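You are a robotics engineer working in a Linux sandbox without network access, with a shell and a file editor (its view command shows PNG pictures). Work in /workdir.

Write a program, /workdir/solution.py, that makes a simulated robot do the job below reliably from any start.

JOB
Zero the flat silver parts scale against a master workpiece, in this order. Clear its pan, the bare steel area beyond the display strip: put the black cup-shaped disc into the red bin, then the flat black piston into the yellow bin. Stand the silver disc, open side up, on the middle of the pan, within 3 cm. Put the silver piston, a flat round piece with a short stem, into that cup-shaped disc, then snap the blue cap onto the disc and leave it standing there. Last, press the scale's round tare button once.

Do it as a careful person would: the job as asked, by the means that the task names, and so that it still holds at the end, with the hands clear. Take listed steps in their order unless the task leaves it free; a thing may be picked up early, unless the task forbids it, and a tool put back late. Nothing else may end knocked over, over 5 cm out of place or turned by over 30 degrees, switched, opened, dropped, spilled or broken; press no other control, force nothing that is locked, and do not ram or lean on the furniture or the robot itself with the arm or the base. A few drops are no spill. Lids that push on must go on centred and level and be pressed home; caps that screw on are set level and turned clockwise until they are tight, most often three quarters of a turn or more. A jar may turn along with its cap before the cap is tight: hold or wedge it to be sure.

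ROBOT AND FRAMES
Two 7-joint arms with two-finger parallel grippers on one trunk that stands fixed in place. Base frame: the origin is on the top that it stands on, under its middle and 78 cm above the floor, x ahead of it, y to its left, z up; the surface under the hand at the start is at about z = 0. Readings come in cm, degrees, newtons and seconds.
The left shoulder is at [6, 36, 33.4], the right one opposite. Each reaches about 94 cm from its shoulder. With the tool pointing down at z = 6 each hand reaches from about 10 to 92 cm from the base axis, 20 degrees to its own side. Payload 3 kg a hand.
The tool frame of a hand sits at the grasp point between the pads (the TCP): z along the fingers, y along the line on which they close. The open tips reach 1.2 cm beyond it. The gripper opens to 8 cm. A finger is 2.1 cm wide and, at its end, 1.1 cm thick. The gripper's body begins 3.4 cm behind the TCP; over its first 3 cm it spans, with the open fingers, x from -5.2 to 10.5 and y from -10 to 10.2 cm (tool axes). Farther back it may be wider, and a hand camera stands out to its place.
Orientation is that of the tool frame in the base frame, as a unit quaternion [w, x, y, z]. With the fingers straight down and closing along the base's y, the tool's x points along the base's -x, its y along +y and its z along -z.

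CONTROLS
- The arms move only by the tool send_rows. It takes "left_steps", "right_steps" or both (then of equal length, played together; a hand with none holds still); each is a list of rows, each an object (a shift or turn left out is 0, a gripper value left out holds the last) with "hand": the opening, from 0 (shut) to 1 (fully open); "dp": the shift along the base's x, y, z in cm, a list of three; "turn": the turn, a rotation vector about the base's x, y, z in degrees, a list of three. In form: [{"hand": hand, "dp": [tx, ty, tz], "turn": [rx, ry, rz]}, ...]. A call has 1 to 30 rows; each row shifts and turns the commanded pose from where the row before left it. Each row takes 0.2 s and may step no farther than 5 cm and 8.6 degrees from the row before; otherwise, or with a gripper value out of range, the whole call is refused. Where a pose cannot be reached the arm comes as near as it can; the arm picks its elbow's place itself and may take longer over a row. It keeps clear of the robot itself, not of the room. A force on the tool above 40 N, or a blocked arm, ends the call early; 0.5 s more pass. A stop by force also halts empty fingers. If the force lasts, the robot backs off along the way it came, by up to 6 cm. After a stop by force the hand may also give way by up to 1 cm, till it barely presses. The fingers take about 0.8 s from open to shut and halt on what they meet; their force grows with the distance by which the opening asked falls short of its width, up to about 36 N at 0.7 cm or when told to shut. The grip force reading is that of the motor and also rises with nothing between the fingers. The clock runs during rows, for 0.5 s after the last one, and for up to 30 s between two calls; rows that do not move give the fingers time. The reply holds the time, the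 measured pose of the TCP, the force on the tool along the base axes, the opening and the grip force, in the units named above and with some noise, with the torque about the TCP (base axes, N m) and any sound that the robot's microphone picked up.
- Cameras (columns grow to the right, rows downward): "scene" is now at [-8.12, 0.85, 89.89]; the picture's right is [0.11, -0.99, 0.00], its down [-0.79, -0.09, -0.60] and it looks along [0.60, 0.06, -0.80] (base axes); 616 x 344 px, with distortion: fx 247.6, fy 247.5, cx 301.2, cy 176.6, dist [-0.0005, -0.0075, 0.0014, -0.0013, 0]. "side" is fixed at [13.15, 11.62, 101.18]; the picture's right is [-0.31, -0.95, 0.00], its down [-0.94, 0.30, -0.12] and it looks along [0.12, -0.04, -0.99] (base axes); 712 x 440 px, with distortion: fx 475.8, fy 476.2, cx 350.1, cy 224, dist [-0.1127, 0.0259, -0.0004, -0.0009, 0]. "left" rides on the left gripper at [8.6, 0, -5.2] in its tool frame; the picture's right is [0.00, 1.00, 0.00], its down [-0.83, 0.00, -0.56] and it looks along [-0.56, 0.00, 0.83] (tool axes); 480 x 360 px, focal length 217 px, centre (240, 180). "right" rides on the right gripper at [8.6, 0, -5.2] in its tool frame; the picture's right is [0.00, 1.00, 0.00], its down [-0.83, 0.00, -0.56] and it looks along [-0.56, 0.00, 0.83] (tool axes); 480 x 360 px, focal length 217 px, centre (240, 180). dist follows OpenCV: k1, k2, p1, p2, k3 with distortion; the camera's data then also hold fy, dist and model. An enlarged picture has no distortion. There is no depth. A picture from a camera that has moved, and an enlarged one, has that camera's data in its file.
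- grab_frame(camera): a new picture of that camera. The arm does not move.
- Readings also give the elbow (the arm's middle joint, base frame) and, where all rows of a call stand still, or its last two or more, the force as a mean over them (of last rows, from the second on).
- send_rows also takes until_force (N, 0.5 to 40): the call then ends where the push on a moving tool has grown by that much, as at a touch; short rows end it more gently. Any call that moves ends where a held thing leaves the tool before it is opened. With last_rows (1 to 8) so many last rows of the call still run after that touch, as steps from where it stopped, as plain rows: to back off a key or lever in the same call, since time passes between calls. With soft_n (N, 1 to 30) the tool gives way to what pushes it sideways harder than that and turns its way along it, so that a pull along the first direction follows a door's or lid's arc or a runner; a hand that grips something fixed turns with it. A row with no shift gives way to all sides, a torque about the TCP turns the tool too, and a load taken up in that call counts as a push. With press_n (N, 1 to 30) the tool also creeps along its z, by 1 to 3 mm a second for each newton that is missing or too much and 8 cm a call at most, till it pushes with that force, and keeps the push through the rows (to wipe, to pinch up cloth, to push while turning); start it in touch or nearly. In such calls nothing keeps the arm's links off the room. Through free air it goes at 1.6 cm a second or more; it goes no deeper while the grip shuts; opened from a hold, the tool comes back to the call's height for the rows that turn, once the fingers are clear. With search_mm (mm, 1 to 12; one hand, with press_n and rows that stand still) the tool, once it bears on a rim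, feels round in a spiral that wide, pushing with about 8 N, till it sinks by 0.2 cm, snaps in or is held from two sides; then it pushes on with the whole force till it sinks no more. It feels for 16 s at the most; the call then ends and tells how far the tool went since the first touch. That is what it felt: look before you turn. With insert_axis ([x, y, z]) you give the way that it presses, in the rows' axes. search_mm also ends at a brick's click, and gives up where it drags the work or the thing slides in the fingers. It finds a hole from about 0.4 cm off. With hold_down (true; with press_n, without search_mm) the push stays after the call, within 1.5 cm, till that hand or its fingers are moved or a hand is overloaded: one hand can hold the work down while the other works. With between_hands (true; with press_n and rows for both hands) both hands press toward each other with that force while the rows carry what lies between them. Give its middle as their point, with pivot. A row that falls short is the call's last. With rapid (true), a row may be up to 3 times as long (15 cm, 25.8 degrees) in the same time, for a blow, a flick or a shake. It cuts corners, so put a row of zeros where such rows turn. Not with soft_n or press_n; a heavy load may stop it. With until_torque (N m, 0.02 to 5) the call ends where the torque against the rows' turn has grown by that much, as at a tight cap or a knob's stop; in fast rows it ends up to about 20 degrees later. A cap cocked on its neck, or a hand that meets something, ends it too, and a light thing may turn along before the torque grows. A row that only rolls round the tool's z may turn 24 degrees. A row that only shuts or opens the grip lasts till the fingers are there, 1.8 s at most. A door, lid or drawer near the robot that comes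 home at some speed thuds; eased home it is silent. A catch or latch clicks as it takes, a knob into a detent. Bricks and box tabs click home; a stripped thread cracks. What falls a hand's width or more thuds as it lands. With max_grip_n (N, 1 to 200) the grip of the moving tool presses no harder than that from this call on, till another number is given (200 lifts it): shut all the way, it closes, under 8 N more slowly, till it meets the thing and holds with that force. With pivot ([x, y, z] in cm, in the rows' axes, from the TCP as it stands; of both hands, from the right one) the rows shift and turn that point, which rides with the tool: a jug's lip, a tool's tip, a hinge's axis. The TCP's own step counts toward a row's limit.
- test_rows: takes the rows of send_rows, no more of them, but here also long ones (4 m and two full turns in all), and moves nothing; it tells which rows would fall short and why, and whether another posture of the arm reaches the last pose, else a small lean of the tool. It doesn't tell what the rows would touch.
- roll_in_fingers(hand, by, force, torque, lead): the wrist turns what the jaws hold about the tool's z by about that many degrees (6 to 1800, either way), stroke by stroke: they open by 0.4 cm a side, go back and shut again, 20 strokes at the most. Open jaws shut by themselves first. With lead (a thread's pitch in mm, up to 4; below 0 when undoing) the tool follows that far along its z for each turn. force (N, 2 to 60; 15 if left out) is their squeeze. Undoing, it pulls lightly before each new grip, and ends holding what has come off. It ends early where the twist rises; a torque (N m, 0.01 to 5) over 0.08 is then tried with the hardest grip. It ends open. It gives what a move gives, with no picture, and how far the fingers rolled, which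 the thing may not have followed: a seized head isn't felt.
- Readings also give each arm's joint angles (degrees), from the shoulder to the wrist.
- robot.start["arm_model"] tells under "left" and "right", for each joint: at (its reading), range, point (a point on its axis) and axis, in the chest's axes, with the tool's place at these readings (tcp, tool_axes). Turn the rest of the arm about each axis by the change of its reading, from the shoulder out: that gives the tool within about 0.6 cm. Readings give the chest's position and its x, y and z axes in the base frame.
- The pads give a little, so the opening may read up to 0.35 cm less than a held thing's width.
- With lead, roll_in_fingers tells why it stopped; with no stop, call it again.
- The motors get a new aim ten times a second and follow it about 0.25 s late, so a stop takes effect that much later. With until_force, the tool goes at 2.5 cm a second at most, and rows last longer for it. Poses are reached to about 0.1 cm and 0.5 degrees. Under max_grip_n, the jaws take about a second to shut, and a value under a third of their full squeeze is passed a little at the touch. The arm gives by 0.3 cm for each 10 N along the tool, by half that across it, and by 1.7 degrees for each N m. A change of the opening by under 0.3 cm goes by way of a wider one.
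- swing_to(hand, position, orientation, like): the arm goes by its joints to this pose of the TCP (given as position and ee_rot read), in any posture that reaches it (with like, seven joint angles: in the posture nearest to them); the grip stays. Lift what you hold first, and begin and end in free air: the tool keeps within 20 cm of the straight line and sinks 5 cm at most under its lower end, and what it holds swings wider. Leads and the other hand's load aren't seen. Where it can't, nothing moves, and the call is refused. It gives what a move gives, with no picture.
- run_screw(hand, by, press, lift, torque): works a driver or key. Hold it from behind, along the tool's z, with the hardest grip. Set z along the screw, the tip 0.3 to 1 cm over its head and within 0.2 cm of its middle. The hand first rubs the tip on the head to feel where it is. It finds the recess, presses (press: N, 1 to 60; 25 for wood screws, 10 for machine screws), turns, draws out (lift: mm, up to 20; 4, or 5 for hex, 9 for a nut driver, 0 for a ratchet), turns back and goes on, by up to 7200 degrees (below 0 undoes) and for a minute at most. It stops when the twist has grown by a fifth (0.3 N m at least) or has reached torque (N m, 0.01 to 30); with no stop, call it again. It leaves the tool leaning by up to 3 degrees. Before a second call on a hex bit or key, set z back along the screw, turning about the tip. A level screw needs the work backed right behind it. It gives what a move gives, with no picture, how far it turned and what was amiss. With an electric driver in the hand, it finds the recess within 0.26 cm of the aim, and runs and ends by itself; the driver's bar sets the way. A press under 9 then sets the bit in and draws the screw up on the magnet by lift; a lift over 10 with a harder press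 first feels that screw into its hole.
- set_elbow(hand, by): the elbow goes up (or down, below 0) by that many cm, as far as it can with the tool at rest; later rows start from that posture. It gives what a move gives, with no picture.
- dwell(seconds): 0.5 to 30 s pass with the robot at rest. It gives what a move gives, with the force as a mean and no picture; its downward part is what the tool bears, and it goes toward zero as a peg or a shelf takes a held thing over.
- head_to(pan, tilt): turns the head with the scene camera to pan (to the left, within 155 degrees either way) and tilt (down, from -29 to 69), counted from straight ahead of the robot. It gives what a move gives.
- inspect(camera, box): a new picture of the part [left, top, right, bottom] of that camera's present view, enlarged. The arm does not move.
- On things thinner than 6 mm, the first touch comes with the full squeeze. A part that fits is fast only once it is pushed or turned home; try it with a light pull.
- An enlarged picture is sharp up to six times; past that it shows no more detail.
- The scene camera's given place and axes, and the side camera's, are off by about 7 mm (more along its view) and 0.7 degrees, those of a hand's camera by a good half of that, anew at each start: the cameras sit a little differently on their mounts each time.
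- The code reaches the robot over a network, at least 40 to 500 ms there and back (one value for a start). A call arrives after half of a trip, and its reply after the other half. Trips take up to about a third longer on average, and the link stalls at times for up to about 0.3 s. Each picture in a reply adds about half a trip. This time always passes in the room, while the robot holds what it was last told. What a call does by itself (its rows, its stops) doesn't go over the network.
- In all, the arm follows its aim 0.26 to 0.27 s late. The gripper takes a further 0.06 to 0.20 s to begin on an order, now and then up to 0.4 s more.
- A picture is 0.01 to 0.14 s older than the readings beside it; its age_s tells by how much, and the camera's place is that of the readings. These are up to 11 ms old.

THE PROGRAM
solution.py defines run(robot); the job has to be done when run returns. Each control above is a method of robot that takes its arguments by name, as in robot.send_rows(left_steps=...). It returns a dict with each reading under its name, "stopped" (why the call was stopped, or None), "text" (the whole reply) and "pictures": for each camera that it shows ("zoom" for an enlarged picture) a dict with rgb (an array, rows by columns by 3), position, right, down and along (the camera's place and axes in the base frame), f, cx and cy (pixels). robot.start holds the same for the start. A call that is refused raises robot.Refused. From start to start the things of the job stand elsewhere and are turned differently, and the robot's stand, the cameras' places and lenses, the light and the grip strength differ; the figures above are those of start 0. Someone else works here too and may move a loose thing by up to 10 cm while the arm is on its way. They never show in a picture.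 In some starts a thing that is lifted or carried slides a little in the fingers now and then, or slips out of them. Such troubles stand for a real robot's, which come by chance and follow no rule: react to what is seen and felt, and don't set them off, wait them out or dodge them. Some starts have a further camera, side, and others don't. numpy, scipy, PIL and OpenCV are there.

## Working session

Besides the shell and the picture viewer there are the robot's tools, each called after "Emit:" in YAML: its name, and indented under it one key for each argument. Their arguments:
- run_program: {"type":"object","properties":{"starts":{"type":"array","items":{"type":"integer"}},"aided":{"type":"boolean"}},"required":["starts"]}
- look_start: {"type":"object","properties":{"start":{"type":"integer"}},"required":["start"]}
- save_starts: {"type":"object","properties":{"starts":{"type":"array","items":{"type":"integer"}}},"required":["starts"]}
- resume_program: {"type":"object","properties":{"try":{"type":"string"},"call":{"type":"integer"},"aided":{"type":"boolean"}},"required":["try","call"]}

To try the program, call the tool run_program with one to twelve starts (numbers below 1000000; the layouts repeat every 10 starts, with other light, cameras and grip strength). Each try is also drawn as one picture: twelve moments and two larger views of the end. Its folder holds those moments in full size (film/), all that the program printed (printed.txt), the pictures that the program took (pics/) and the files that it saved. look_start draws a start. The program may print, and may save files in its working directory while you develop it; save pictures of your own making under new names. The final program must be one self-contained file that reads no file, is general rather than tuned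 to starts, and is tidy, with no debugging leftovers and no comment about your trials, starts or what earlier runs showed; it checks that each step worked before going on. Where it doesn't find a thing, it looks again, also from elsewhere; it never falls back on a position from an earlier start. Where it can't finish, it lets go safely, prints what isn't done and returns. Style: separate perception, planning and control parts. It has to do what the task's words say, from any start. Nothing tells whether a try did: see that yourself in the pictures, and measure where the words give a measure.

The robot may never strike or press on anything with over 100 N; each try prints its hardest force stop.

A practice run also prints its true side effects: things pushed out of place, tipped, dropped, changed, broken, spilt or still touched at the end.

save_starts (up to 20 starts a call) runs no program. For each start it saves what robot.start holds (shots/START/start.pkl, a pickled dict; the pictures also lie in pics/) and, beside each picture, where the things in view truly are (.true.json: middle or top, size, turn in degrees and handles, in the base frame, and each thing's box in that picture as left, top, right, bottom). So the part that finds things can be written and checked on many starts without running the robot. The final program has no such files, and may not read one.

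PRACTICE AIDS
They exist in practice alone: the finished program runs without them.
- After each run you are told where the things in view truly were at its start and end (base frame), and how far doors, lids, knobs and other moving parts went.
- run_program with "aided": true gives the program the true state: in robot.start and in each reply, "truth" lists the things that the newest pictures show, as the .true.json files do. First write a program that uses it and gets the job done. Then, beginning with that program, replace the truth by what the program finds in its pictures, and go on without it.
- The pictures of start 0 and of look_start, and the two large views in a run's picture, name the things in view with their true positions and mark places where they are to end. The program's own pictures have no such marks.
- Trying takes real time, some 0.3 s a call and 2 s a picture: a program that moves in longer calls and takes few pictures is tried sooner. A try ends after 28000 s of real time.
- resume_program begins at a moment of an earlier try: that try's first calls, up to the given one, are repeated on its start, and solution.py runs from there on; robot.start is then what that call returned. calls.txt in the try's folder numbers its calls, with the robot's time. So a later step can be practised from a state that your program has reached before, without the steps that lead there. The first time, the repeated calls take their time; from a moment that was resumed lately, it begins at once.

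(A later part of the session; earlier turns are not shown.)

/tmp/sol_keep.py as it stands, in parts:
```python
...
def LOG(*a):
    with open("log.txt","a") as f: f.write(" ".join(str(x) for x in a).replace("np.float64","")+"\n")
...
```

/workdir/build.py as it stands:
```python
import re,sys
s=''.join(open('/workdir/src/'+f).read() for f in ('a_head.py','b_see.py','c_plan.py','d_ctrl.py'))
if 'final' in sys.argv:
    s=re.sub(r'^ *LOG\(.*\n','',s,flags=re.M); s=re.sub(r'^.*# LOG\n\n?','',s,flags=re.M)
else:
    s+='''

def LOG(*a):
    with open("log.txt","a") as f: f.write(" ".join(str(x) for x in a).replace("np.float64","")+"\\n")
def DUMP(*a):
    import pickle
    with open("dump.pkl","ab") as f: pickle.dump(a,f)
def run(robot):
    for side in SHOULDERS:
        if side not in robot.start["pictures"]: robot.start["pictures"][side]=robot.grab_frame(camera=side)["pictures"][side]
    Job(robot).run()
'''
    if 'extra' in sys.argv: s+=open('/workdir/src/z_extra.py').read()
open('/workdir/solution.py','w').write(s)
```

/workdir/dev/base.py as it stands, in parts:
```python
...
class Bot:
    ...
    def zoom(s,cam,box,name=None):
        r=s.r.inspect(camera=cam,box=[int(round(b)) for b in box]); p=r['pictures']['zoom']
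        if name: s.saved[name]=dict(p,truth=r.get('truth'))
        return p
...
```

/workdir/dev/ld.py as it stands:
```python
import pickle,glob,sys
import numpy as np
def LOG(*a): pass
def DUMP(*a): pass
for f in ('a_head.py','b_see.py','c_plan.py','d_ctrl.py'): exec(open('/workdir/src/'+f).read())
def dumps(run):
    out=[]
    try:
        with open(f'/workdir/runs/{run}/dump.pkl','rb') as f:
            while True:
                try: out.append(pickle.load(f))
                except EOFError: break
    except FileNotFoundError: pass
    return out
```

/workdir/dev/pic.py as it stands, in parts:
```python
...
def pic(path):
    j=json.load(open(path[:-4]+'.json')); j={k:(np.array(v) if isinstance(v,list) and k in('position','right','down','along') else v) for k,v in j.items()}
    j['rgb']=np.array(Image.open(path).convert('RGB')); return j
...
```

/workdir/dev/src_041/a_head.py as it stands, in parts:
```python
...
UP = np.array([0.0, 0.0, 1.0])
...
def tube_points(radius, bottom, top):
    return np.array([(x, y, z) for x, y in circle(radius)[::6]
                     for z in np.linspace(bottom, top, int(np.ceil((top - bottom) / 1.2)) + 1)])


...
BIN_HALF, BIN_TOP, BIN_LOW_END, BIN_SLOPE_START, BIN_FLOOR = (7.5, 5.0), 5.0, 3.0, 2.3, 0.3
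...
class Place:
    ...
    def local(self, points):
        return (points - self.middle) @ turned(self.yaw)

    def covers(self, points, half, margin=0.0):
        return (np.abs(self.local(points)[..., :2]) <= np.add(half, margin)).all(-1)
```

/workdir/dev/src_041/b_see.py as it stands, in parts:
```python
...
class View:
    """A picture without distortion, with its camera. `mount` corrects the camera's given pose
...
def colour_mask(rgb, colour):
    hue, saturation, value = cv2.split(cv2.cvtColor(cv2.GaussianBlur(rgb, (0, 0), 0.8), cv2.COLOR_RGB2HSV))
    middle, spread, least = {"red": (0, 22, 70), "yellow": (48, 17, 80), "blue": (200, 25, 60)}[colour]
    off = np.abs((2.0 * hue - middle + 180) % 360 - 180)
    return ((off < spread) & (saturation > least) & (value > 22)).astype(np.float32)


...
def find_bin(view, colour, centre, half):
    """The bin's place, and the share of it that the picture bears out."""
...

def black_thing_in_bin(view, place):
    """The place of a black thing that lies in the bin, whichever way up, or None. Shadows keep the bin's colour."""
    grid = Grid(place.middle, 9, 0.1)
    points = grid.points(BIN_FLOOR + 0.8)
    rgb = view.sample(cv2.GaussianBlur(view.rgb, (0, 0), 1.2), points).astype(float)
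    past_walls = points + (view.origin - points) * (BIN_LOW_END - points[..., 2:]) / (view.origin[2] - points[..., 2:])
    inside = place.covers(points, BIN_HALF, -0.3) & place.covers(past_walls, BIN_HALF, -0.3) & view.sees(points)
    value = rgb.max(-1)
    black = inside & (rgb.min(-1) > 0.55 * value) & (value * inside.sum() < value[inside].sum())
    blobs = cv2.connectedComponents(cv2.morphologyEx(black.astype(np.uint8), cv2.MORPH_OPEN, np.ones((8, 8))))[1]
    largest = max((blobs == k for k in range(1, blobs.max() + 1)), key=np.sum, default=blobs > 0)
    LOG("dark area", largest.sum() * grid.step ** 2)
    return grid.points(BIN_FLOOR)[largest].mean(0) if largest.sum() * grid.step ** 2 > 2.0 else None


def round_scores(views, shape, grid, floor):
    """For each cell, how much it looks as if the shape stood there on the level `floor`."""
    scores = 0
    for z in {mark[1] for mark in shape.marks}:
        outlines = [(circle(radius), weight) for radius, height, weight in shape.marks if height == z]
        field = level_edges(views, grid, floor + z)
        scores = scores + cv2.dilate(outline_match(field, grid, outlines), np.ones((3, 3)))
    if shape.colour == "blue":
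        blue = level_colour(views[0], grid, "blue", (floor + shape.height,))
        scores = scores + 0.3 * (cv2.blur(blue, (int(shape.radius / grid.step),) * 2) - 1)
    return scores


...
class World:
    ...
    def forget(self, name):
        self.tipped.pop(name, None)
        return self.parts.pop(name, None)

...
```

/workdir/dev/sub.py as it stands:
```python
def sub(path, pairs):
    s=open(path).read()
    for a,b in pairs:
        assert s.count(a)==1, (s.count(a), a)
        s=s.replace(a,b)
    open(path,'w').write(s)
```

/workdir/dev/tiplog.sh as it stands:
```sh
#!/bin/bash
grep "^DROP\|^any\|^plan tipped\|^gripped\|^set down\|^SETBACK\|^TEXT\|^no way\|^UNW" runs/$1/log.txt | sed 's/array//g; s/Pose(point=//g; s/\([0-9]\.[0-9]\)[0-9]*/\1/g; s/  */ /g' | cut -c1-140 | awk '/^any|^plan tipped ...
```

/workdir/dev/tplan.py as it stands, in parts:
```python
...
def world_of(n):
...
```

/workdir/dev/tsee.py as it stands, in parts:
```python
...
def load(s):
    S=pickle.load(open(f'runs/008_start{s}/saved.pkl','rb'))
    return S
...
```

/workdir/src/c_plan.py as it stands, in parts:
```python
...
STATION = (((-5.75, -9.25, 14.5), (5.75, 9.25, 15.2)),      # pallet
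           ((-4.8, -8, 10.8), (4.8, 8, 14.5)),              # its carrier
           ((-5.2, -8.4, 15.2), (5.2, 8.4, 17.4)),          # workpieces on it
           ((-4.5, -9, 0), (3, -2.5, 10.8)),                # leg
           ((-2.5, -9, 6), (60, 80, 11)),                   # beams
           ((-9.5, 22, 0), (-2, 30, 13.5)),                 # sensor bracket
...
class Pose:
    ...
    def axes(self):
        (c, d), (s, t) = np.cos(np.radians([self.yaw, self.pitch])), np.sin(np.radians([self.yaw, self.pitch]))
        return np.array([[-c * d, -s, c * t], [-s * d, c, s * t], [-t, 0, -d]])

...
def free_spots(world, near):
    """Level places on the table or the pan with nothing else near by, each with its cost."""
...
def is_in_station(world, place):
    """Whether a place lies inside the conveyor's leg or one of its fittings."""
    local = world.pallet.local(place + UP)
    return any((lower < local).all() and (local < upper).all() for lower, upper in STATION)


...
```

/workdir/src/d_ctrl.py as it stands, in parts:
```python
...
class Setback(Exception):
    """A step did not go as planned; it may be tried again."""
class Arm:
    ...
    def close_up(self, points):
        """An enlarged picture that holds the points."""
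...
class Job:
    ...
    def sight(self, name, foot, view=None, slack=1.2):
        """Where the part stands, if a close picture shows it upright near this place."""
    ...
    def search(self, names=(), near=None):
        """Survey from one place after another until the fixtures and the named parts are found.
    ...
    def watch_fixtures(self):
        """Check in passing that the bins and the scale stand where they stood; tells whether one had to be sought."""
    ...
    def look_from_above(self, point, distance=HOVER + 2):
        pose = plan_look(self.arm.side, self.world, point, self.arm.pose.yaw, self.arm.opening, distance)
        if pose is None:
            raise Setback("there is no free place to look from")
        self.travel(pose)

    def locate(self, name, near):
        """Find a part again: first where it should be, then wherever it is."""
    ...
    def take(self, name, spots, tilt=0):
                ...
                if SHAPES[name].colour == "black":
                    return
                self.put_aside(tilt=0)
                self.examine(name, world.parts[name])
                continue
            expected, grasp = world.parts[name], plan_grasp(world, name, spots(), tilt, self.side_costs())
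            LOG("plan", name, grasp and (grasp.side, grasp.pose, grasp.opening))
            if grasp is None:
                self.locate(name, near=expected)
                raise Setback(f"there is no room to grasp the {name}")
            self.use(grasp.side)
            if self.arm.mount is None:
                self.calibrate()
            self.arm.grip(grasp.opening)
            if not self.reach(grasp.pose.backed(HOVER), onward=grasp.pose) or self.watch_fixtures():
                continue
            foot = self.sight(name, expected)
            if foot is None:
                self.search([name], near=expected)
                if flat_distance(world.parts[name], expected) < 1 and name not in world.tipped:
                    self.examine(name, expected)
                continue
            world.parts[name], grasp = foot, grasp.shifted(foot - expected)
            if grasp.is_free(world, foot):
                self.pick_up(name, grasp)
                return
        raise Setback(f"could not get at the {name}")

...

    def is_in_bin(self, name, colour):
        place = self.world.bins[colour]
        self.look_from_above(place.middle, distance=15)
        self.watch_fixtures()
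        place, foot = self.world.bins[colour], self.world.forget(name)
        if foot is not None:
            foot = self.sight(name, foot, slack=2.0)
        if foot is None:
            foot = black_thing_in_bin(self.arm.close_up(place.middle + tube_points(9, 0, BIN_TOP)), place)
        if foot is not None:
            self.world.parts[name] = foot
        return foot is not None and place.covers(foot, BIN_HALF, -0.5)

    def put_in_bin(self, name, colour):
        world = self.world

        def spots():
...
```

```bash
cd /workdir; cat > /tmp/e.py <<'EOF'
exec(open('/workdir/dev/sub.py').read())
sub('/workdir/src/c_plan.py', [
("""    local = world.pallet.local(place + UP)
    return any((lower < local).all() and (local < upper).all() for lower, upper in STATION)
""","""    return world.pallet and any(np.all(np.diff([lower, world.pallet.local(place + UP), upper], axis=0) > 0)
                                for lower, upper in STATION)
""")])
sub('/workdir/src/d_ctrl.py', [
("""                self.locate(name, near=expected)
                raise Setback(f"there is no room to grasp""", """                self.search([name], near=expected)
                raise Setback(f"there is no room to grasp"""),
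])
EOF
python /tmp/e.py; cp dev/z_tip.py /tmp/z_tip_check.py; diff dev/z_tip.py src/z_extra.py; python build.py extra; python - <<'EOF'
exec(open('/workdir/dev/tplan.py').read().split("if __name__")[0])
w=world_of(0); print(is_in_station(w,np.array([45.3,49.4,0])), is_in_station(w,np.array([45.3,9.4,0])))
print(sorted(free_spots(w,np.array([25,0,0])),key=lambda s:s[0])[:4])
EOF
```

```text
True False
[(np.float64(-3.799999999999982), array([25., -4.,  0.])), (np.float64(-3.658359213500108), array([23., -4.,  0.])), (np.float64(-3.658359213500108), array([27., -4.,  0.])), (np.float64(-3.4499999999999997), array([25., -2.,  0.]))]
```

Emit:
run_program:
  starts: [12,19,10,15]
  aided: true

```text
start 12: the program ran to its end; ended at 848 s after 530 calls; force stops 0; side effects: none; picture: runs/044_start12/film.png
truly, at the start (base frame, cm): disc middle [26.4, -9.1, 2.9], turned 82.0 degrees; rejects bin middle [28.5, 18.9, 2.5], turned -75.0 degrees; piston middle [24.3, -2.6, 2.6], turned -93.0 degrees; pistons bin middle [39.5, -29.2, 2.5], turned 172.0 degrees; disc middle [15.5, 9.5, 1.3], turned 166.0 degrees; parts scale pan top [23.3, -4.8, 1.8], turned -90.0 degrees; piston middle [35.5, -1.4, 0.8], turned -10.0 degrees; parts scale tare button middle [15.3, -10.0, 1.9], slid to -0.0 (shut 0.0, open 0.2); disc middle [46.4, 11.1, 16.1], turned 0.0 degrees; pallet plate middle [49.5, 4.8, 13.0], turned 0.0 degrees; emergency stop middle [39.0, 39.9, 8.1], slid to 0.0 (shut 0.0, open 0.8); conveyor stop button middle [33.2, 39.9, 6.0], slid to -0.0 (shut 0.0, open 0.4); cap middle [32.0, -16.8, 0.4], turned 0.0 degrees; conveyor start button middle [33.2, 43.8, 6.0], slid to -0.0 (shut 0.0, open 0.4)
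truly, at the end (base frame, cm): disc middle [28.2, 19.1, 1.4], turned 24.0 degrees; rejects bin middle [28.5, 19.0, 2.5], turned -75.0 degrees; piston middle [40.2, -29.0, 1.7], turned -20.0 degrees; pistons bin middle [39.5, -29.3, 2.5], turned 172.0 degrees; disc middle [15.5, 9.5, 1.3], turned 166.0 degrees; parts scale pan top [23.3, -4.8, 1.8], turned -90.0 degrees; piston middle [35.5, -1.4, 0.8], turned -10.0 degrees; parts scale tare button middle [15.3, -10.0, 1.9], slid to -0.0 (shut 0.0, open 0.2); pallet gate middle [37.1, 65.0, 13.5], slid to 0.0 (shut 0.0, open 2.4); destination switch middle [34.3, 55.3, 6.4], turned to -45.0 degrees (shut -45.0, open 45.0); main switch middle [39.6, 55.3, 6.4], turned to 90.0 degrees (shut 0.0, open 90.0); belt speed dial middle [34.1, 48.5, 6.4], turned to 0.0 degrees (shut -45.0, open 45.0); emergency stop middle [39.0, 39.9, 8.1], slid to 0.0 (shut 0.0, open 0.8); conveyor start button middle [33.2, 43.8, 6.0], slid to -0.0 (shut 0.0, open 0.4); conveyor stop button middle [33.2, 39.9, 6.0], slid to -0.0 (shut 0.0, open 0.4)
truly, parts that move: parts scale tare button slides from 0 (shut) to 2 (open) mm: -0 at the start, -0 to -0 on the way, -0 at the end; emergency stop slides from 0 (shut) to 8 (open) mm: 0 at the start, 0 to 0 on the way, 0 at the end; conveyor stop button slides from 0 (shut) to 4 (open) mm: -0 at the start, -0 to -0 on the way, -0 at the end; conveyor start button slides from 0 (shut) to 4 (open) mm: -0 at the start, -0 to -0 on the way, -0 at the end; pallet gate slides from 0 (shut) to 24 (open) mm: 0 at the start, 0 to 0 on the way, 0 at the end; destination switch turns from -45 (shut) to 45 (open) degrees: -45 at the start, -45 to -45 on the way, -45 at the end; main switch turns from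 0 (shut) to 90 (open) degrees: 90 at the start, 90 to 90 on the way, 90 at the end; belt speed dial turns from -45 (shut) to 45 (open) degrees: 0 at the start, 0 to 0 on the way, 0 at the end
DROP black disc [([21.6, 5.1, 1.9], 30)]
Setback: dropped.
DROP black piston [([28.7, 7.8, 0.8], 137)]
Setback: dropped.
Setback: the fingers did not get hold of the black piston.
Setback: the black piston is not in the yellow bin.
Setback: the black piston is not in the yellow bin.
Setback: the black piston is not in the yellow bin.
Setback: the black piston is not in the yellow bin.
Not done: put the black piston into the yellow bin; stand the silver disc on the pan; put the silver piston into the disc; snap the blue cap on; press the tare button.

start 19: the program ran to its end; ended at 669 s after 411 calls; force stops 0; side effects: none; picture: runs/044_start19/film.png
truly, at the start (base frame, cm): disc middle [30.7, -10.6, 2.9], turned 72.0 degrees; rejects bin middle [32.4, 23.5, 2.5], turned 101.0 degrees; piston middle [29.7, -3.0, 2.6], turned 47.0 degrees; pistons bin middle [37.8, -38.9, 2.5], turned -180.0 degrees; disc middle [29.2, 9.7, 1.3], turned -141.0 degrees; parts scale pan top [28.3, -7.9, 1.8], turned -90.0 degrees; piston middle [44.6, 0.3, 0.8], turned -21.0 degrees; parts scale tare button middle [20.3, -13.1, 1.9], slid to -0.0 (shut 0.0, open 0.2); disc middle [51.4, 6.1, 16.1], turned 0.0 degrees; pallet plate middle [54.5, -0.2, 13.0], turned 0.0 degrees; cap middle [37.0, -19.9, 0.4], turned 0.0 degrees; emergency stop middle [44.0, 34.9, 8.1], slid to 0.0 (shut 0.0, open 0.8); parts scale middle [26.5, -7.9, 0.9], turned -90.0 degrees; conveyor stop button middle [38.2, 34.9, 6.0], slid to -0.0 (shut 0.0, open 0.4)
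truly, at the end (base frame, cm): disc middle [32.5, 23.4, 1.4], turned 3.0 degrees; rejects bin middle [32.4, 23.5, 2.5], turned 101.0 degrees; piston middle [38.4, -39.1, 1.7], turned 20.0 degrees; pistons bin middle [38.1, -38.8, 2.5], turned -179.0 degrees; disc middle [29.2, 9.7, 1.3], turned -141.0 degrees; parts scale pan top [28.3, -7.9, 1.8], turned -90.0 degrees; piston middle [44.6, 0.3, 0.8], turned -21.0 degrees; parts scale tare button middle [20.3, -13.1, 1.9], slid to -0.0 (shut 0.0, open 0.2); pallet gate middle [42.1, 60.0, 13.5], slid to 0.0 (shut 0.0, open 2.4); press lever middle [38.5, 85.5, 32.0], turned to -0.0 degrees (shut 0.0, open 90.0); destination switch middle [39.3, 50.3, 6.4], turned to -45.0 degrees (shut -45.0, open 45.0); main switch middle [44.6, 50.3, 6.4], turned to 90.0 degrees (shut 0.0, open 90.0); belt speed dial middle [39.1, 43.5, 6.4], turned to 0.0 degrees (shut -45.0, open 45.0); press ram middle [35.0, 90.0, 19.5], slid to 0.0 (shut 0.0, open 6.6); conveyor start button middle [38.2, 38.8, 6.0], slid to -0.0 (shut 0.0, open 0.4); emergency stop middle [44.0, 34.9, 8.1], slid to 0.0 (shut 0.0, open 0.8)
truly, parts that move: parts scale tare button slides from 0 (shut) to 2 (open) mm: -0 at the start, -0 to -0 on the way, -0 at the end; emergency stop slides from 0 (shut) to 8 (open) mm: 0 at the start, 0 to 0 on the way, 0 at the end; conveyor stop button slides from 0 (shut) to 4 (open) mm: -0 at the start, -0 to -0 on the way, -0 at the end; pallet gate slides from 0 (shut) to 24 (open) mm: 0 at the start, 0 to 0 on the way, 0 at the end; press lever turns from 0 (shut) to 90 (open) degrees: -0 at the start, -0 to -0 on the way, -0 at the end; destination switch turns from -45 (shut) to 45 (open) degrees: -45 at the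 start, -45 to -45 on the way, -45 at the end; main switch turns from 0 (shut) to 90 (open) degrees: 90 at the start, 90 to 90 on the way, 90 at the end; belt speed dial turns from -45 (shut) to 45 (open) degrees: 0 at the start, 0 to 0 on the way, 0 at the end
DROP black disc [([21.0, 2.2, 1.1], 0)]
Setback: dropped.
DROP black piston [([26.0, 5.3, 1.4], 90)]
Setback: dropped.
Setback: the black piston is not in the yellow bin.
Setback: the black piston is not in the yellow bin.
Setback: the black piston is not in the yellow bin.
Setback: the black piston is not in the yellow bin.
Setback: the black piston is not in the yellow bin.
Not done: put the black piston into the yellow bin; stand the silver disc on the pan; put the silver piston into the disc; snap the blue cap on; press the tare button.

start 10: the program ran to its end; ended at 843 s after 485 calls; force stops 0; side effects: none; picture: runs/044_start10/film.png
truly, at the start (base frame, cm): disc middle [30.8, 6.7, 2.9], turned -151.0 degrees; rejects bin middle [39.5, 31.0, 2.5], turned -84.0 degrees; piston middle [36.3, 13.3, 2.6], turned -117.0 degrees; pistons bin middle [49.5, -13.6, 2.5], turned 88.0 degrees; disc middle [25.3, 22.3, 1.3], turned 169.0 degrees; parts scale pan top [33.3, 10.2, 1.8], turned -90.0 degrees; piston middle [48.0, 10.4, 0.8], turned -123.0 degrees; parts scale tare button middle [25.3, 5.0, 1.9], slid to -0.0 (shut 0.0, open 0.2); pallet plate middle [59.5, 9.8, 13.0], turned 0.0 degrees; disc middle [56.4, 16.1, 16.1], turned 0.0 degrees; emergency stop middle [49.0, 44.9, 8.1], slid to 0.0 (shut 0.0, open 0.8); conveyor stop button middle [43.2, 44.9, 6.0], slid to -0.0 (shut 0.0, open 0.4); conveyor start button middle [43.2, 48.8, 6.0], slid to -0.0 (shut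 0.0, open 0.4); cap middle [42.0, -1.8, 0.4], turned 0.0 degrees; belt speed dial middle [44.1, 53.5, 6.4], turned to 0.0 degrees (shut -45.0, open 45.0); destination switch middle [44.3, 60.3, 6.4], turned to -45.0 degrees (shut -45.0, open 45.0)
truly, at the end (base frame, cm): disc middle [39.5, 31.5, 2.3], turned 121.0 degrees; rejects bin middle [39.5, 31.1, 2.5], turned -84.0 degrees; piston middle [49.9, -13.6, 1.1], turned 72.0 degrees; pistons bin middle [49.5, -13.6, 2.5], turned 88.0 degrees; disc middle [32.9, 10.6, 3.1], turned 22.0 degrees; parts scale pan top [33.3, 10.2, 1.8], turned -90.0 degrees; piston middle [32.9, 10.6, 3.1], turned 114.0 degrees; parts scale tare button middle [25.3, 5.0, 1.9], slid to -0.0 (shut 0.0, open 0.2); pallet gate middle [47.1, 70.0, 13.5], slid to 0.0 (shut 0.0, open 2.4); belt speed dial middle [44.1, 53.5, 6.4], turned to 0.0 degrees (shut -45.0, open 45.0); destination switch middle [44.3, 60.3, 6.4], turned to -45.0 degrees (shut -45.0, open 45.0); conveyor start button middle [43.2, 48.8, 6.0], slid to -0.0 (shut 0.0, open 0.4); main switch middle [49.6, 60.3, 6.4], turned to 90.0 degrees (shut 0.0, open 90.0); emergency stop middle [49.0, 44.9, 8.1], slid to 0.0 (shut 0.0, open 0.8); conveyor stop button middle [43.2, 44.9, 6.0], slid to -0.0 (shut 0.0, open 0.4); disc tray middle [26.5, 60.0, 0.8], turned 0.0 degrees
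truly, parts that move: parts scale tare button slides from 0 (shut) to 2 (open) mm: -0 at the start, -0 to -0 on the way, -0 at the end; emergency stop slides from 0 (shut) to 8 (open) mm: 0 at the start, 0 to 0 on the way, 0 at the end; conveyor stop button slides from 0 (shut) to 4 (open) mm: -0 at the start, -0 to -0 on the way, -0 at the end; conveyor start button slides from 0 (shut) to 4 (open) mm: -0 at the start, -0 to -0 on the way, -0 at the end; belt speed dial turns from -45 (shut) to 45 (open) degrees: 0 at the start, 0 to 0 on the way, 0 at the end; destination switch turns from -45 (shut) to 45 (open) degrees: -45 at the start, -45 to -45 on the way, -45 at the end; pallet gate slides from 0 (shut) to 24 (open) mm: 0 at the start, 0 to 0 on the way, 0 at the end; main switch turns from 0 (shut) to 90 (open) degrees: 90 at the start, 90 to 90 on the way, 90 at the end
DROP black disc [([30.6, -1.2, 2.0], 90)]
Setback: dropped.
DROP black piston [([25.2, -2.2, 0.8], 137)]
Setback: dropped.
DROP silver disc [([28.3, 25.9, 1.3], 180)]
Setback: dropped.
DROP silver piston [([37.6, 21.3, 0.8], 137)]
Setback: dropped.
DROP blue cap [([25.8, 0.6, 1.0], 27)]
Setback: dropped.
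Done.

start 15: the program ran to its end; ended at 873 s after 523 calls; force stops 0; side effects: none; picture: runs/044_start15/film.png
truly, at the start (base frame, cm): disc middle [31.8, -8.2, 2.9], turned 38.0 degrees; rejects bin middle [29.0, 24.2, 2.5], turned -152.0 degrees; piston middle [26.2, 0.4, 2.6], turned -75.0 degrees; pistons bin middle [37.3, -34.8, 2.5], turned -7.0 degrees; disc middle [13.9, 10.1, 1.3], turned 53.0 degrees; parts scale pan top [28.3, -2.8, 1.8], turned -90.0 degrees; piston middle [39.3, 8.5, 0.8], turned 19.0 degrees; parts scale tare button middle [20.3, -8.0, 1.9], slid to -0.0 (shut 0.0, open 0.2); disc middle [51.4, 11.1, 16.1], turned 0.0 degrees; pallet plate middle [54.5, 4.8, 13.0], turned 0.0 degrees; cap middle [37.0, -14.9, 0.4], turned 0.0 degrees; emergency stop middle [44.0, 39.9, 8.1], slid to 0.0 (shut 0.0, open 0.8); conveyor stop button middle [38.2, 39.9, 6.0], slid to -0.0 (shut 0.0, open 0.4); conveyor start button middle [38.2, 43.8, 6.0], slid to -0.0 (shut 0.0, open 0.4); parts scale middle [26.5, -2.8, 0.9], turned -90.0 degrees; belt speed dial middle [39.1, 48.5, 6.4], turned to 0.0 degrees (shut -45.0, open 45.0)
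truly, at the end (base frame, cm): disc middle [29.4, 24.1, 1.4], turned 144.0 degrees; rejects bin middle [29.0, 24.2, 2.5], turned -152.0 degrees; piston middle [39.2, -35.1, 1.1], turned 175.0 degrees; pistons bin middle [37.3, -34.8, 2.5], turned -7.0 degrees; disc middle [28.5, -2.6, 3.1], turned 59.0 degrees; parts scale pan top [28.3, -2.8, 1.8], turned -90.0 degrees; piston middle [28.5, -2.6, 3.1], turned 118.0 degrees; parts scale tare button middle [20.3, -8.0, 1.9], slid to -0.0 (shut 0.0, open 0.2); pallet gate middle [42.1, 65.0, 13.5], slid to 0.0 (shut 0.0, open 2.4); destination switch middle [39.3, 55.3, 6.4], turned to -45.0 degrees (shut -45.0, open 45.0); belt speed dial middle [39.1, 48.5, 6.4], turned to 0.0 degrees (shut -45.0, open 45.0); main switch middle [44.6, 55.3, 6.4], turned to 90.0 degrees (shut 0.0, open 90.0); conveyor start button middle [38.2, 43.8, 6.0], slid to -0.0 (shut 0.0, open 0.4); emergency stop middle [44.0, 39.9, 8.1], slid to 0.0 (shut 0.0, open 0.8); conveyor stop button middle [38.2, 39.9, 6.0], slid to -0.0 (shut 0.0, open 0.4); disc tray middle [21.5, 55.0, 0.8], turned 0.0 degrees
truly, parts that move: parts scale tare button slides from 0 (shut) to 2 (open) mm: -0 at the start, -0 to -0 on the way, -0 at the end; emergency stop slides from 0 (shut) to 8 (open) mm: 0 at the start, 0 to 0 on the way, 0 at the end; conveyor stop button slides from 0 (shut) to 4 (open) mm: -0 at the start, -0 to -0 on the way, -0 at the end; conveyor start button slides from 0 (shut) to 4 (open) mm: -0 at the start, -0 to -0 on the way, -0 at the end; belt speed dial turns from -45 (shut) to 45 (open) degrees: 0 at the start, 0 to 0 on the way, 0 at the end; pallet gate slides from 0 (shut) to 24 (open) mm: 0 at the start, 0 to 0 on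 the way, 0 at the end; destination switch turns from -45 (shut) to 45 (open) degrees: -45 at the start, -45 to -45 on the way, -45 at the end; main switch turns from 0 (shut) to 90 (open) degrees: 90 at the start, 90 to 90 on the way, 90 at the end
Setback: the black disc was no longer under the fingers.
DROP black disc [([31.3, -1.9, 2.9], 0)]
Setback: dropped.
Setback: the right hand did not get to its place.
DROP black piston [([31.8, 8.7, 0.8], 0)]
Setback: dropped.
DROP silver disc [([33.1, 8.7, 2.0], 90)]
Setback: dropped.
DROP silver piston [([26.0, 8.7, 0.8], 137)]
Setback: dropped.
DROP blue cap [([19.4, 10.2, 0.4], 0)]
Setback: dropped.
Done.
```

```bash
cd /workdir; for s in 12 19; do echo == $s; grep -A400 "DROP black piston" runs/044_start$s/log.txt | grep "^dark\|^any\|^plan\|^gripped\|^set down\|^SETB\|^sight" | sed 's/array//g; s/Pose(point=//g; s/\([0-9]\.[0-9][0-9]\)[0-9]*/\1/g; s/  */ /g' | cut -c1-130 | head -32; done; ls runs/044_start19/pics | tail -30 | tr '\n' ' '
```

```text
== 12
SETBACK dropped [24.58 3.58 14.03] 176.9
dark area 0.0
sight black piston [45.55 -4.58 0. ] -> [46.08 -2.52 -1.04] 0.22
sight black piston [62.05 -5.78 0. ] -> [61.15 -5.59 0.21] 0.15
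sight black piston [62.05 -5.78 0. ] -> [62.4 -5.29 0.63] 0.14
any way black piston [62.1 -5.8 0. ] [61.27 -4.22 0. ] [-0.01 1. 0.06] 0.11
sight black piston [ 67.95 -21.18 0. ] -> [ 67.4 -19.83 -0.09] 0.02
sight black piston [ 67.95 -21.18 0. ] -> [ 68.94 -22.03 -0.63] 0.02
any way black piston [ 68. -21.2 0. ] [ 65.99 -20.43 0. ] [-0.8 0.31 -0.52] 0.02
sight black piston [28.7 7.8 0. ] -> [28.56 7.69 0.58] 0.45
plan black piston ('right', ([28.64, 7.81, 2.05]), yaw=(100.0), pitch=(5.0)), 2.6)
sight black piston [28.64 7.82 0. ] -> [28.32 8.22 0.51] 0.18
sight black piston [28.74 7.62 0. ] -> [28.49 7.57 0.71] 0.47
sight black piston [28.64 7.82 0. ] -> [28.33 7.47 0.49] 0.24
sight black piston [28.64 7.82 0. ] -> [28.11 8.18 -0.9 ] 0.17
any way black piston [28.6 7.8 0. ] [28.48 7.57 0. ] [ 0.41 0.45 -0.79] 0.56
plan tipped black piston ('right', ([27.98, 7.01, 1.81]), yaw=(47.81), pitch=20), 20)
gripped black piston 0.55 [ 0.09 -0.05 0.17]
SETBACK the fingers did not get hold of the black piston [26.37 5.17 8.41] 300.2
dark area 0.0
sight black piston [62.36 -5.59 0. ] -> [61.37 -5.96 -0.36] 0.15
sight black piston [62.36 -5.59 0. ] -> [62.4 -5.1 0.75] 0.11
any way black piston [62.4 -5.6 0. ] [64.15 -4.54 0. ] [-0.02 1. 0.03] 0.11
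sight black piston [45.66 -4.49 0. ] -> [45.88 -2.03 -3.19] 0.26
sight black piston [15.4 -6.45 1.8 ] -> [14.65 -7.04 -1.02] 0.17
sight black piston [52. 6.4 0. ] -> [51.43 6.73 0.55] 0.25
sight black piston [47. 14.5 0. ] -> [48. 14.82 -0.57] 0.35
sight black piston [61.4 -5.6 0. ] -> [61.57 -6.25 -0.92] 0.15
sight black piston [61.4 -5.6 0. ] -> [62.51 -5.31 1.23] 0.12
any way black piston [61.4 -5.6 0. ] [62.01 -4.34 0. ] [ 0.05 -1. -0.03] 0.16
sight black piston [33.8 43.3 0. ] -> [33.89 44.16 -1.41] 0.47
sight black piston [33.8 47.8 0. ] -> [34.13 50.57 -3.55] 0.52
== 19
SETBACK dropped [25.58 0.29 13.77] 169.3
dark area 0.0
sight black piston [50.37 -9.67 0. ] -> [51.67 -6.83 -1.76] 0.21
sight black piston [ 65.57 -30.07 0. ] -> [ 66.23 -29.12 -0.26] 0.08
sight black piston [ 65.57 -30.07 0. ] -> [ 6.63e+01 -2.93e+01 -3.00e-02] 0.1
any way black piston [ 65.6 -30.1 0. ] [ 64.46 -30.4 0. ] [-0.86 0. -0.5 ] 0.19
sight black piston [20.4 -8.05 1.8 ] -> [20.55 -7.84 1.71] 0.19
sight black piston [50.5 -2.9 0. ] -> [50.01 -3.47 0.85] 0.22
sight black piston [26.2 6. 0. ] -> [26.18 5.91 0.66] 0.15
sight black piston [26. 5.6 0. ] -> [27.31 6.91 -1.76] 0.22
sight black piston [26. 5.6 0. ] -> [25.61 6.26 -0.79] 0.14
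any way black piston [26. 5.6 0. ] [26.19 5.77 0. ] [-0.08 -1. 0.05] 0.56
plan tipped black piston ('right', ([26.18, 5.77, 1.88]), yaw=(85.15), pitch=0), 0)
gripped black piston 2.65 [-0.03 -0.11 -0.02]
set down [ 0.16 -0.39 -0.03] ([ 37.98, -38.97, 2.2 ]), yaw=(90.0), pitch=(0.0))
sight black piston [ 38.14 -39.36 0.3 ] -> [ 37.74 -40.1 0.4 ] 0.13
dark area 0.0
SETBACK the black piston is not in the yellow bin [ 40.81 -36.44 14.54] 274.3
dark area 0.0
sight black piston [50.25 -9.78 0. ] -> [51.37 -7.3 -1.32] 0.21
sight black piston [ 65.15 -12.18 0. ] -> [ 66.41 -10.75 -0.6 ] 0.12
sight black piston [ 65.15 -12.18 0. ] -> [ 66.57 -12.68 -0.13] 0.14
any way black piston [ 65.2 -12.2 0. ] [ 65.21 -10.81 0. ] [-0.68 0.07 -0.73] 0.2
sight black piston [ 38.05 -39.78 0. ] -> [ 38.19 -40.32 -0.32] 0.12
sight black piston [ 38.05 -39.78 0. ] -> [ 39.76 -39.77 -0.55] 0.14
any way black piston [ 38.1 -39.8 0. ] [ 38.15 -39.34 0. ] [ 0.04 -0.99 -0.1 ] 0.37
plan tipped black piston ('right', ([ 38.15, -39.34, 2.27]), yaw=(-87.95), pitch=0), 0)
gripped black piston 2.64 [ 0.05 -0.13 0.17]
set down [ 0.23 -0.13 -0.14] ([ 37.97, -38.97, 2.57]), yaw=(-70.0), pitch=(0.0))
sight black piston [ 38.21 -39.1 0.3 ] -> [ 37.91 -40.22 0.14] 0.11
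dark area 0.0
SETBACK the black piston is not in the yellow bin [ 40.51 -42.02 14.57] 362.0
415_zoom.json 415_zoom.png 416_zoom.json 416_zoom.png 419_zoom.json 419_zoom.png 422_zoom.json 422_zoom.png 426_right.json 426_right.png 427_zoom.json 427_zoom.png 428_zoom.json 428_zoom.png 429_zoom.json 429_zoom.png 430_zoom.json 430_zoom.png 433_zoom.json 433_zoom.png 436_zoom.json 436_zoom.png 445_right.json 445_right.png 452_right.json 452_right.png 453_zoom.json 453_zoom.png 454_zoom.json 454_zoom.png 
```

```bash
cd /workdir; grep -n "inspect\|grab" runs/044_start19/calls.txt | awk '{print}' | sed -n 1,200p | awk -F'[ :]+' '1' | grep -i "27[0-9]\.\|36[0-2]\." | cut -c1-160; head -3 runs/044_start19/calls.txt | cut -c1-200
```

```text
163:163 274.4 s grab_frame
164:164 274.7 s inspect
165:165 274.9 s inspect
168:168 277.0 s grab_frame
169:169 277.3 s inspect
214:214 362.1 s grab_frame
215:215 362.4 s inspect
216:216 362.6 s inspect
1 1.8 s send_rows
2 3.0 s send_rows
3 3.1 s test_rows
```

```bash
cd /workdir; ls runs/044_start19/pics | grep -E "^(16[3-9]|21[4-6]).*png"; cat dev/mont.py | head -20; python dev/mont.py /tmp/m.png 2 runs/044_start19/pics/165_zoom.png runs/044_start19/pics/216_zoom.png
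```

```text
163_zoom.png
164_zoom.png
165_zoom.png
166_zoom.png
169_zoom.png
216_zoom.png
import sys
from PIL import Image, ImageDraw
out=sys.argv[1]; cols=int(sys.argv[2]); fs=sys.argv[3:]
ims=[Image.open(f).convert('RGB') for f in fs]
w=min(max(i.size[0] for i in ims),1900//cols); h=int(w*max(i.size[1]/i.size[0] for i in ims))
M=Image.new('RGB',(w*cols,h*((len(ims)+cols-1)//cols)))
for k,(i,f) in enumerate(zip(ims,fs)):
    i=i.resize((w,int(w*i.size[1]/i.size[0])),Image.LANCZOS); ImageDraw.Draw(i).text((3,3),f[-32:],fill=(255,255,0)); M.paste(i,((k%cols)*w,(k//cols)*h))
M.save(out)
```

View /tmp/m.png

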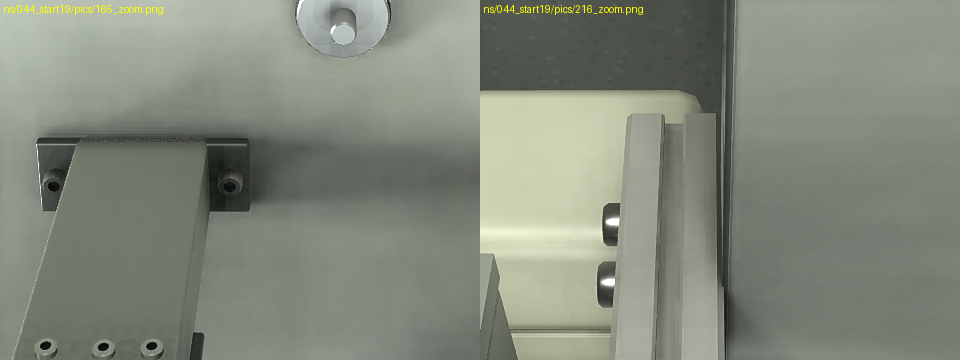

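```bash
cd /workdir; cat dev/pic.py; python - <<'EOF'
import json,glob,numpy as np
for f in sorted(glob.glob('runs/044_start19/pics/*.json')):
    if 'true' in f: continue
    d=json.load(open(f)); p=d.get('position')
    if p and abs(p[1]+40)<12 and p[2]<23 and p[2]>17: print(f[-14:],np.round(p,1),round(d['f']))
EOF
```

```text
exec(open('/workdir/dev/ld.py').read())
import json
from PIL import Image
def pic(path):
    j=json.load(open(path[:-4]+'.json')); j={k:(np.array(v) if isinstance(v,list) and k in('position','right','down','along') else v) for k,v in j.items()}
    j['rgb']=np.array(Image.open(path).convert('RGB')); return j
if __name__=='__main__':
  for f in sorted(glob.glob('/workdir/runs/037_start17/pics/*zoom.png')):
    p=pic(f)
    if colour_mask(p['rgb'],'red').mean()>0.12 and p['position'][2]<24: print(f.split('/')[-1],p['position'].round(0),round(p['f']))
130_right.json [ 35.4 -40.4  21.8] 217
/131_zoom.json [ 35.4 -40.4  21.8] 331
192_right.json [ 35.6 -41.   21.8] 217
/193_zoom.json [ 35.6 -41.   21.8] 1028
/194_zoom.json [ 35.6 -41.   21.8] 337
197_right.json [ 35.7 -41.   21.6] 217
/198_zoom.json [ 35.7 -41.   21.6] 331
248_right.json [ 36.1 -36.7  21.8] 217
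/249_zoom.json [ 36.1 -36.7  21.8] 1042
/250_zoom.json [ 36.1 -36.7  21.8] 332
253_right.json [ 36.1 -36.5  21.7] 217
/254_zoom.json [ 36.1 -36.5  21.7] 334
298_right.json [ 36.6 -36.2  21.7] 217
/299_zoom.json [ 36.6 -36.2  21.7] 1042
/300_zoom.json [ 36.6 -36.2  21.7] 335
304_right.json [ 36.2 -36.6  21.8] 217
/305_zoom.json [ 36.2 -36.6  21.8] 332
403_right.json [ 36.5 -36.5  21.6] 217
/404_zoom.json [ 36.5 -36.5  21.6] 1021
/405_zoom.json [ 36.5 -36.5  21.6] 331
408_right.json [ 36.8 -36.2  21.7] 217
/409_zoom.json [ 36.8 -36.2  21.7] 334
452_right.json [ 36.6 -36.2  21.8] 217
/453_zoom.json [ 36.6 -36.2  21.8] 1042
/454_zoom.json [ 36.6 -36.2  21.9] 337
```

```bash
cd /workdir; python dev/mont.py /tmp/m.png 3 runs/044_start19/pics/{131,194,250}_zoom.png
```

```text
(no output)
```

View /tmp/m.png

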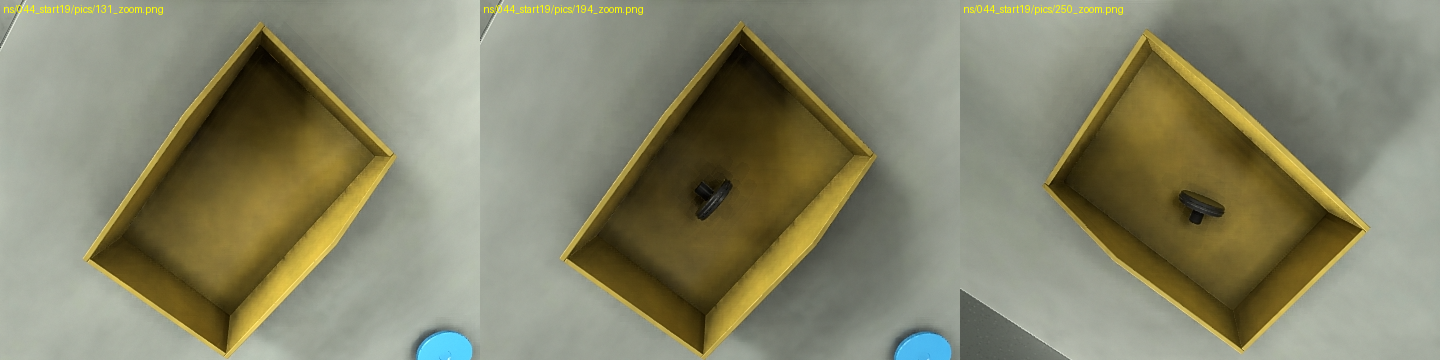

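```bash
cd /workdir; cat > dev/tbin.py <<'EOF'
exec(open('/workdir/dev/pic.py').read().split("if __name__")[0])
import re
src=open('/workdir/src/b_see.py').read()
fn=src[src.index('def black_thing_in_bin'):src.index('def round_scores')]
def area_fn(k):
    g=dict(globals()); s=re.sub(r'np.ones\(\(\d, \d\)\)',f'np.ones(({k}, {k}))',fn); s=s[:s.index('    LOG(')]+'    return largest.sum()*grid.step**2\n'; exec(s,g); return g['black_thing_in_bin']
F={k:area_fn(k) for k in (8,5,4,3)}
for f in sorted(glob.glob('/workdir/runs/04*/pics/*zoom.json')+glob.glob('/workdir/runs/039*/pics/*zoom.json')):
    if 'true' in f: continue
    j=json.load(open(f))
    if not (290<j['f']<420 and 18<j['position'][2]<30 and abs(j['f']-394.5)>2): continue
    p=pic(f[:-5]+'.png'); v=View(p)
    for c in ('red','yellow'):
        if colour_mask(p['rgb'],c).mean()>0.13:
            g=v.origin+v.axes[:,2]*v.origin[2]/-v.axes[2,2]
            place,share=find_bin(v,c,v.origin[:2],24)
            if share>0.9: print(f.split('/')[-3][:11],f[-13:-10],c[0],*[round(F[k](v,place),1) for k in F],end=' | ')
EOF
python dev/tbin.py
```

```text
039_start10 074 r 0.0 0.0 0.3 0.5 | 039_start10 133 y 0.0 0.0 0.3 0.3 | 039_start11 078 r 0.0 0.0 0.0 0.0 | 039_start11 174 y 0.0 0.0 0.0 0.0 | 039_start15 074 r 0.0 0.0 0.0 0.0 | 039_start17 076 r 0.0 0.0 0.0 0.0 | 040_start10 073 r 0.0 0.4 0.5 0.6 | 040_start10 147 y 1.2 1.4 1.5 1.5 | 040_start17 075 r 0.0 0.0 0.0 0.0 | 040_start17 133 r 15.0 15.1 15.1 15.2 | 040_start17 156 y 0.0 0.4 0.5 1.2 | 040_start17 187 y 7.8 7.9 7.9 7.9 | 040_start19 073 r 0.0 0.0 0.0 0.0 | 040_start19 131 y 0.0 0.0 0.0 0.0 | 043_start10 074 r 0.0 0.0 0.3 0.5 | 043_start10 165 y 1.0 1.7 1.8 1.8 | 043_start12 123 r 14.3 14.4 14.4 14.4 | 043_start12 147 y 0.0 0.0 0.0 0.0 | 043_start17 074 r 0.0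 0.0 0.0 0.0 | 043_start17 152 y 0.0 0.0 0.0 0.0 | 043_start19 073 r 0.0 0.0 0.0 0.0 | 043_start19 131 y 0.0 0.0 0.0 0.0 | 043_start19 200 y 3.3 3.5 3.5 3.5 | 044_start10 074 r 0.0 0.0 0.4 0.5 | 044_start10 117 r 10.1 10.3 10.4 10.4 | 044_start10 139 y 0.0 0.7 0.8 0.8 | 044_start10 210 y 7.8 7.9 7.9 7.9 | 044_start12 138 y 0.0 0.0 0.0 0.0 | 044_start12 216 y 0.0 0.0 0.0 0.0 | 044_start12 310 y 0.0 2.1 2.2 2.2 | 044_start12 314 y 0.7 2.1 2.2 2.3 | 044_start12 454 y 0.0 1.4 1.6 1.7 | 044_start12 459 y 0.0 1.4 1.6 1.7 | 044_start12 516 y 0.0 1.3 1.5 1.6 | 044_start12 520 y 0.0 1.5 1.6 1.7 | 044_start12 577 y 0.0 1.5 1.7 1.7 | 044_start15 128 r 0.0 0.0 0.0 0.0 | 044_start15 184 y 0.0 0.0 0.0 0.0 | 044_start19 073 r 0.0 0.0 0.0 0.0 | 044_start19 131 y 0.0 0.0 0.0 0.0 | 044_start19 194 y 0.0 2.0 2.1 2.1 | 044_start19 198 y 0.0 2.1 2.2 2.2 | 044_start19 250 y 0.0 1.5 1.7 1.8 | 044_start19 254 y 0.0 1.6 1.8 1.8 | 044_start19 300 y 0.0 1.4 1.7 1.8 | 044_start19 305 y 0.0 1.5 1.9 1.9 | 044_start19 405 y 0.0 1.4 1.7 1.8 | 044_start19 409 y 0.6 1.6 1.8 1.8 | 044_start19 454 y 0.0 1.5 1.8 1.9 | 
```

```bash
cd /workdir; cat > /tmp/e.py <<'EOF'
exec(open('/workdir/dev/sub.py').read())
sub('/workdir/src/d_ctrl.py', [
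("""    def is_in_bin(self, name, colour):
        place = self.world.bins[colour]
        self.look_from_above(place.middle, distance=15)
        self.watch_fixtures()
        place, foot = self.world.bins[colour], self.world.forget(name)
        if foot is not None:
            foot = self.sight(name, foot, slack=2.0)
        if foot is None:
            foot = black_thing_in_bin(self.arm.close_up(place.middle + tube_points(9, 0, BIN_TOP)), place)
        if foot is not None:
            self.world.parts[name] = foot
        return foot is not None and place.covers(foot, BIN_HALF, -0.5)
""", """    def is_in_bin(self, name, colour):
        \"\"\"Look for the part in the bin and, if it is not seen there, wherever it is.\"\"\"
        world, lost_at = self.world, self.arm.point
        self.look_from_above(world.bins[colour].middle, distance=15)
        self.watch_fixtures()
        place, foot = world.bins[colour], world.forget(name)
        if foot is not None:
            foot = self.sight(name, foot, slack=2.0)
        if foot is None:
            foot = black_thing_in_bin(self.arm.close_up(place.middle + tube_points(9, 0, BIN_TOP)), place)
        if foot is None:
            self.search([name], near=lost_at)
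        else:
            world.parts[name] = foot
        return world.bins[colour].covers(world.parts[name], BIN_HALF, -0.5)
"""),
])
EOF
python /tmp/e.py; python build.py
```

```text
(no output)
```

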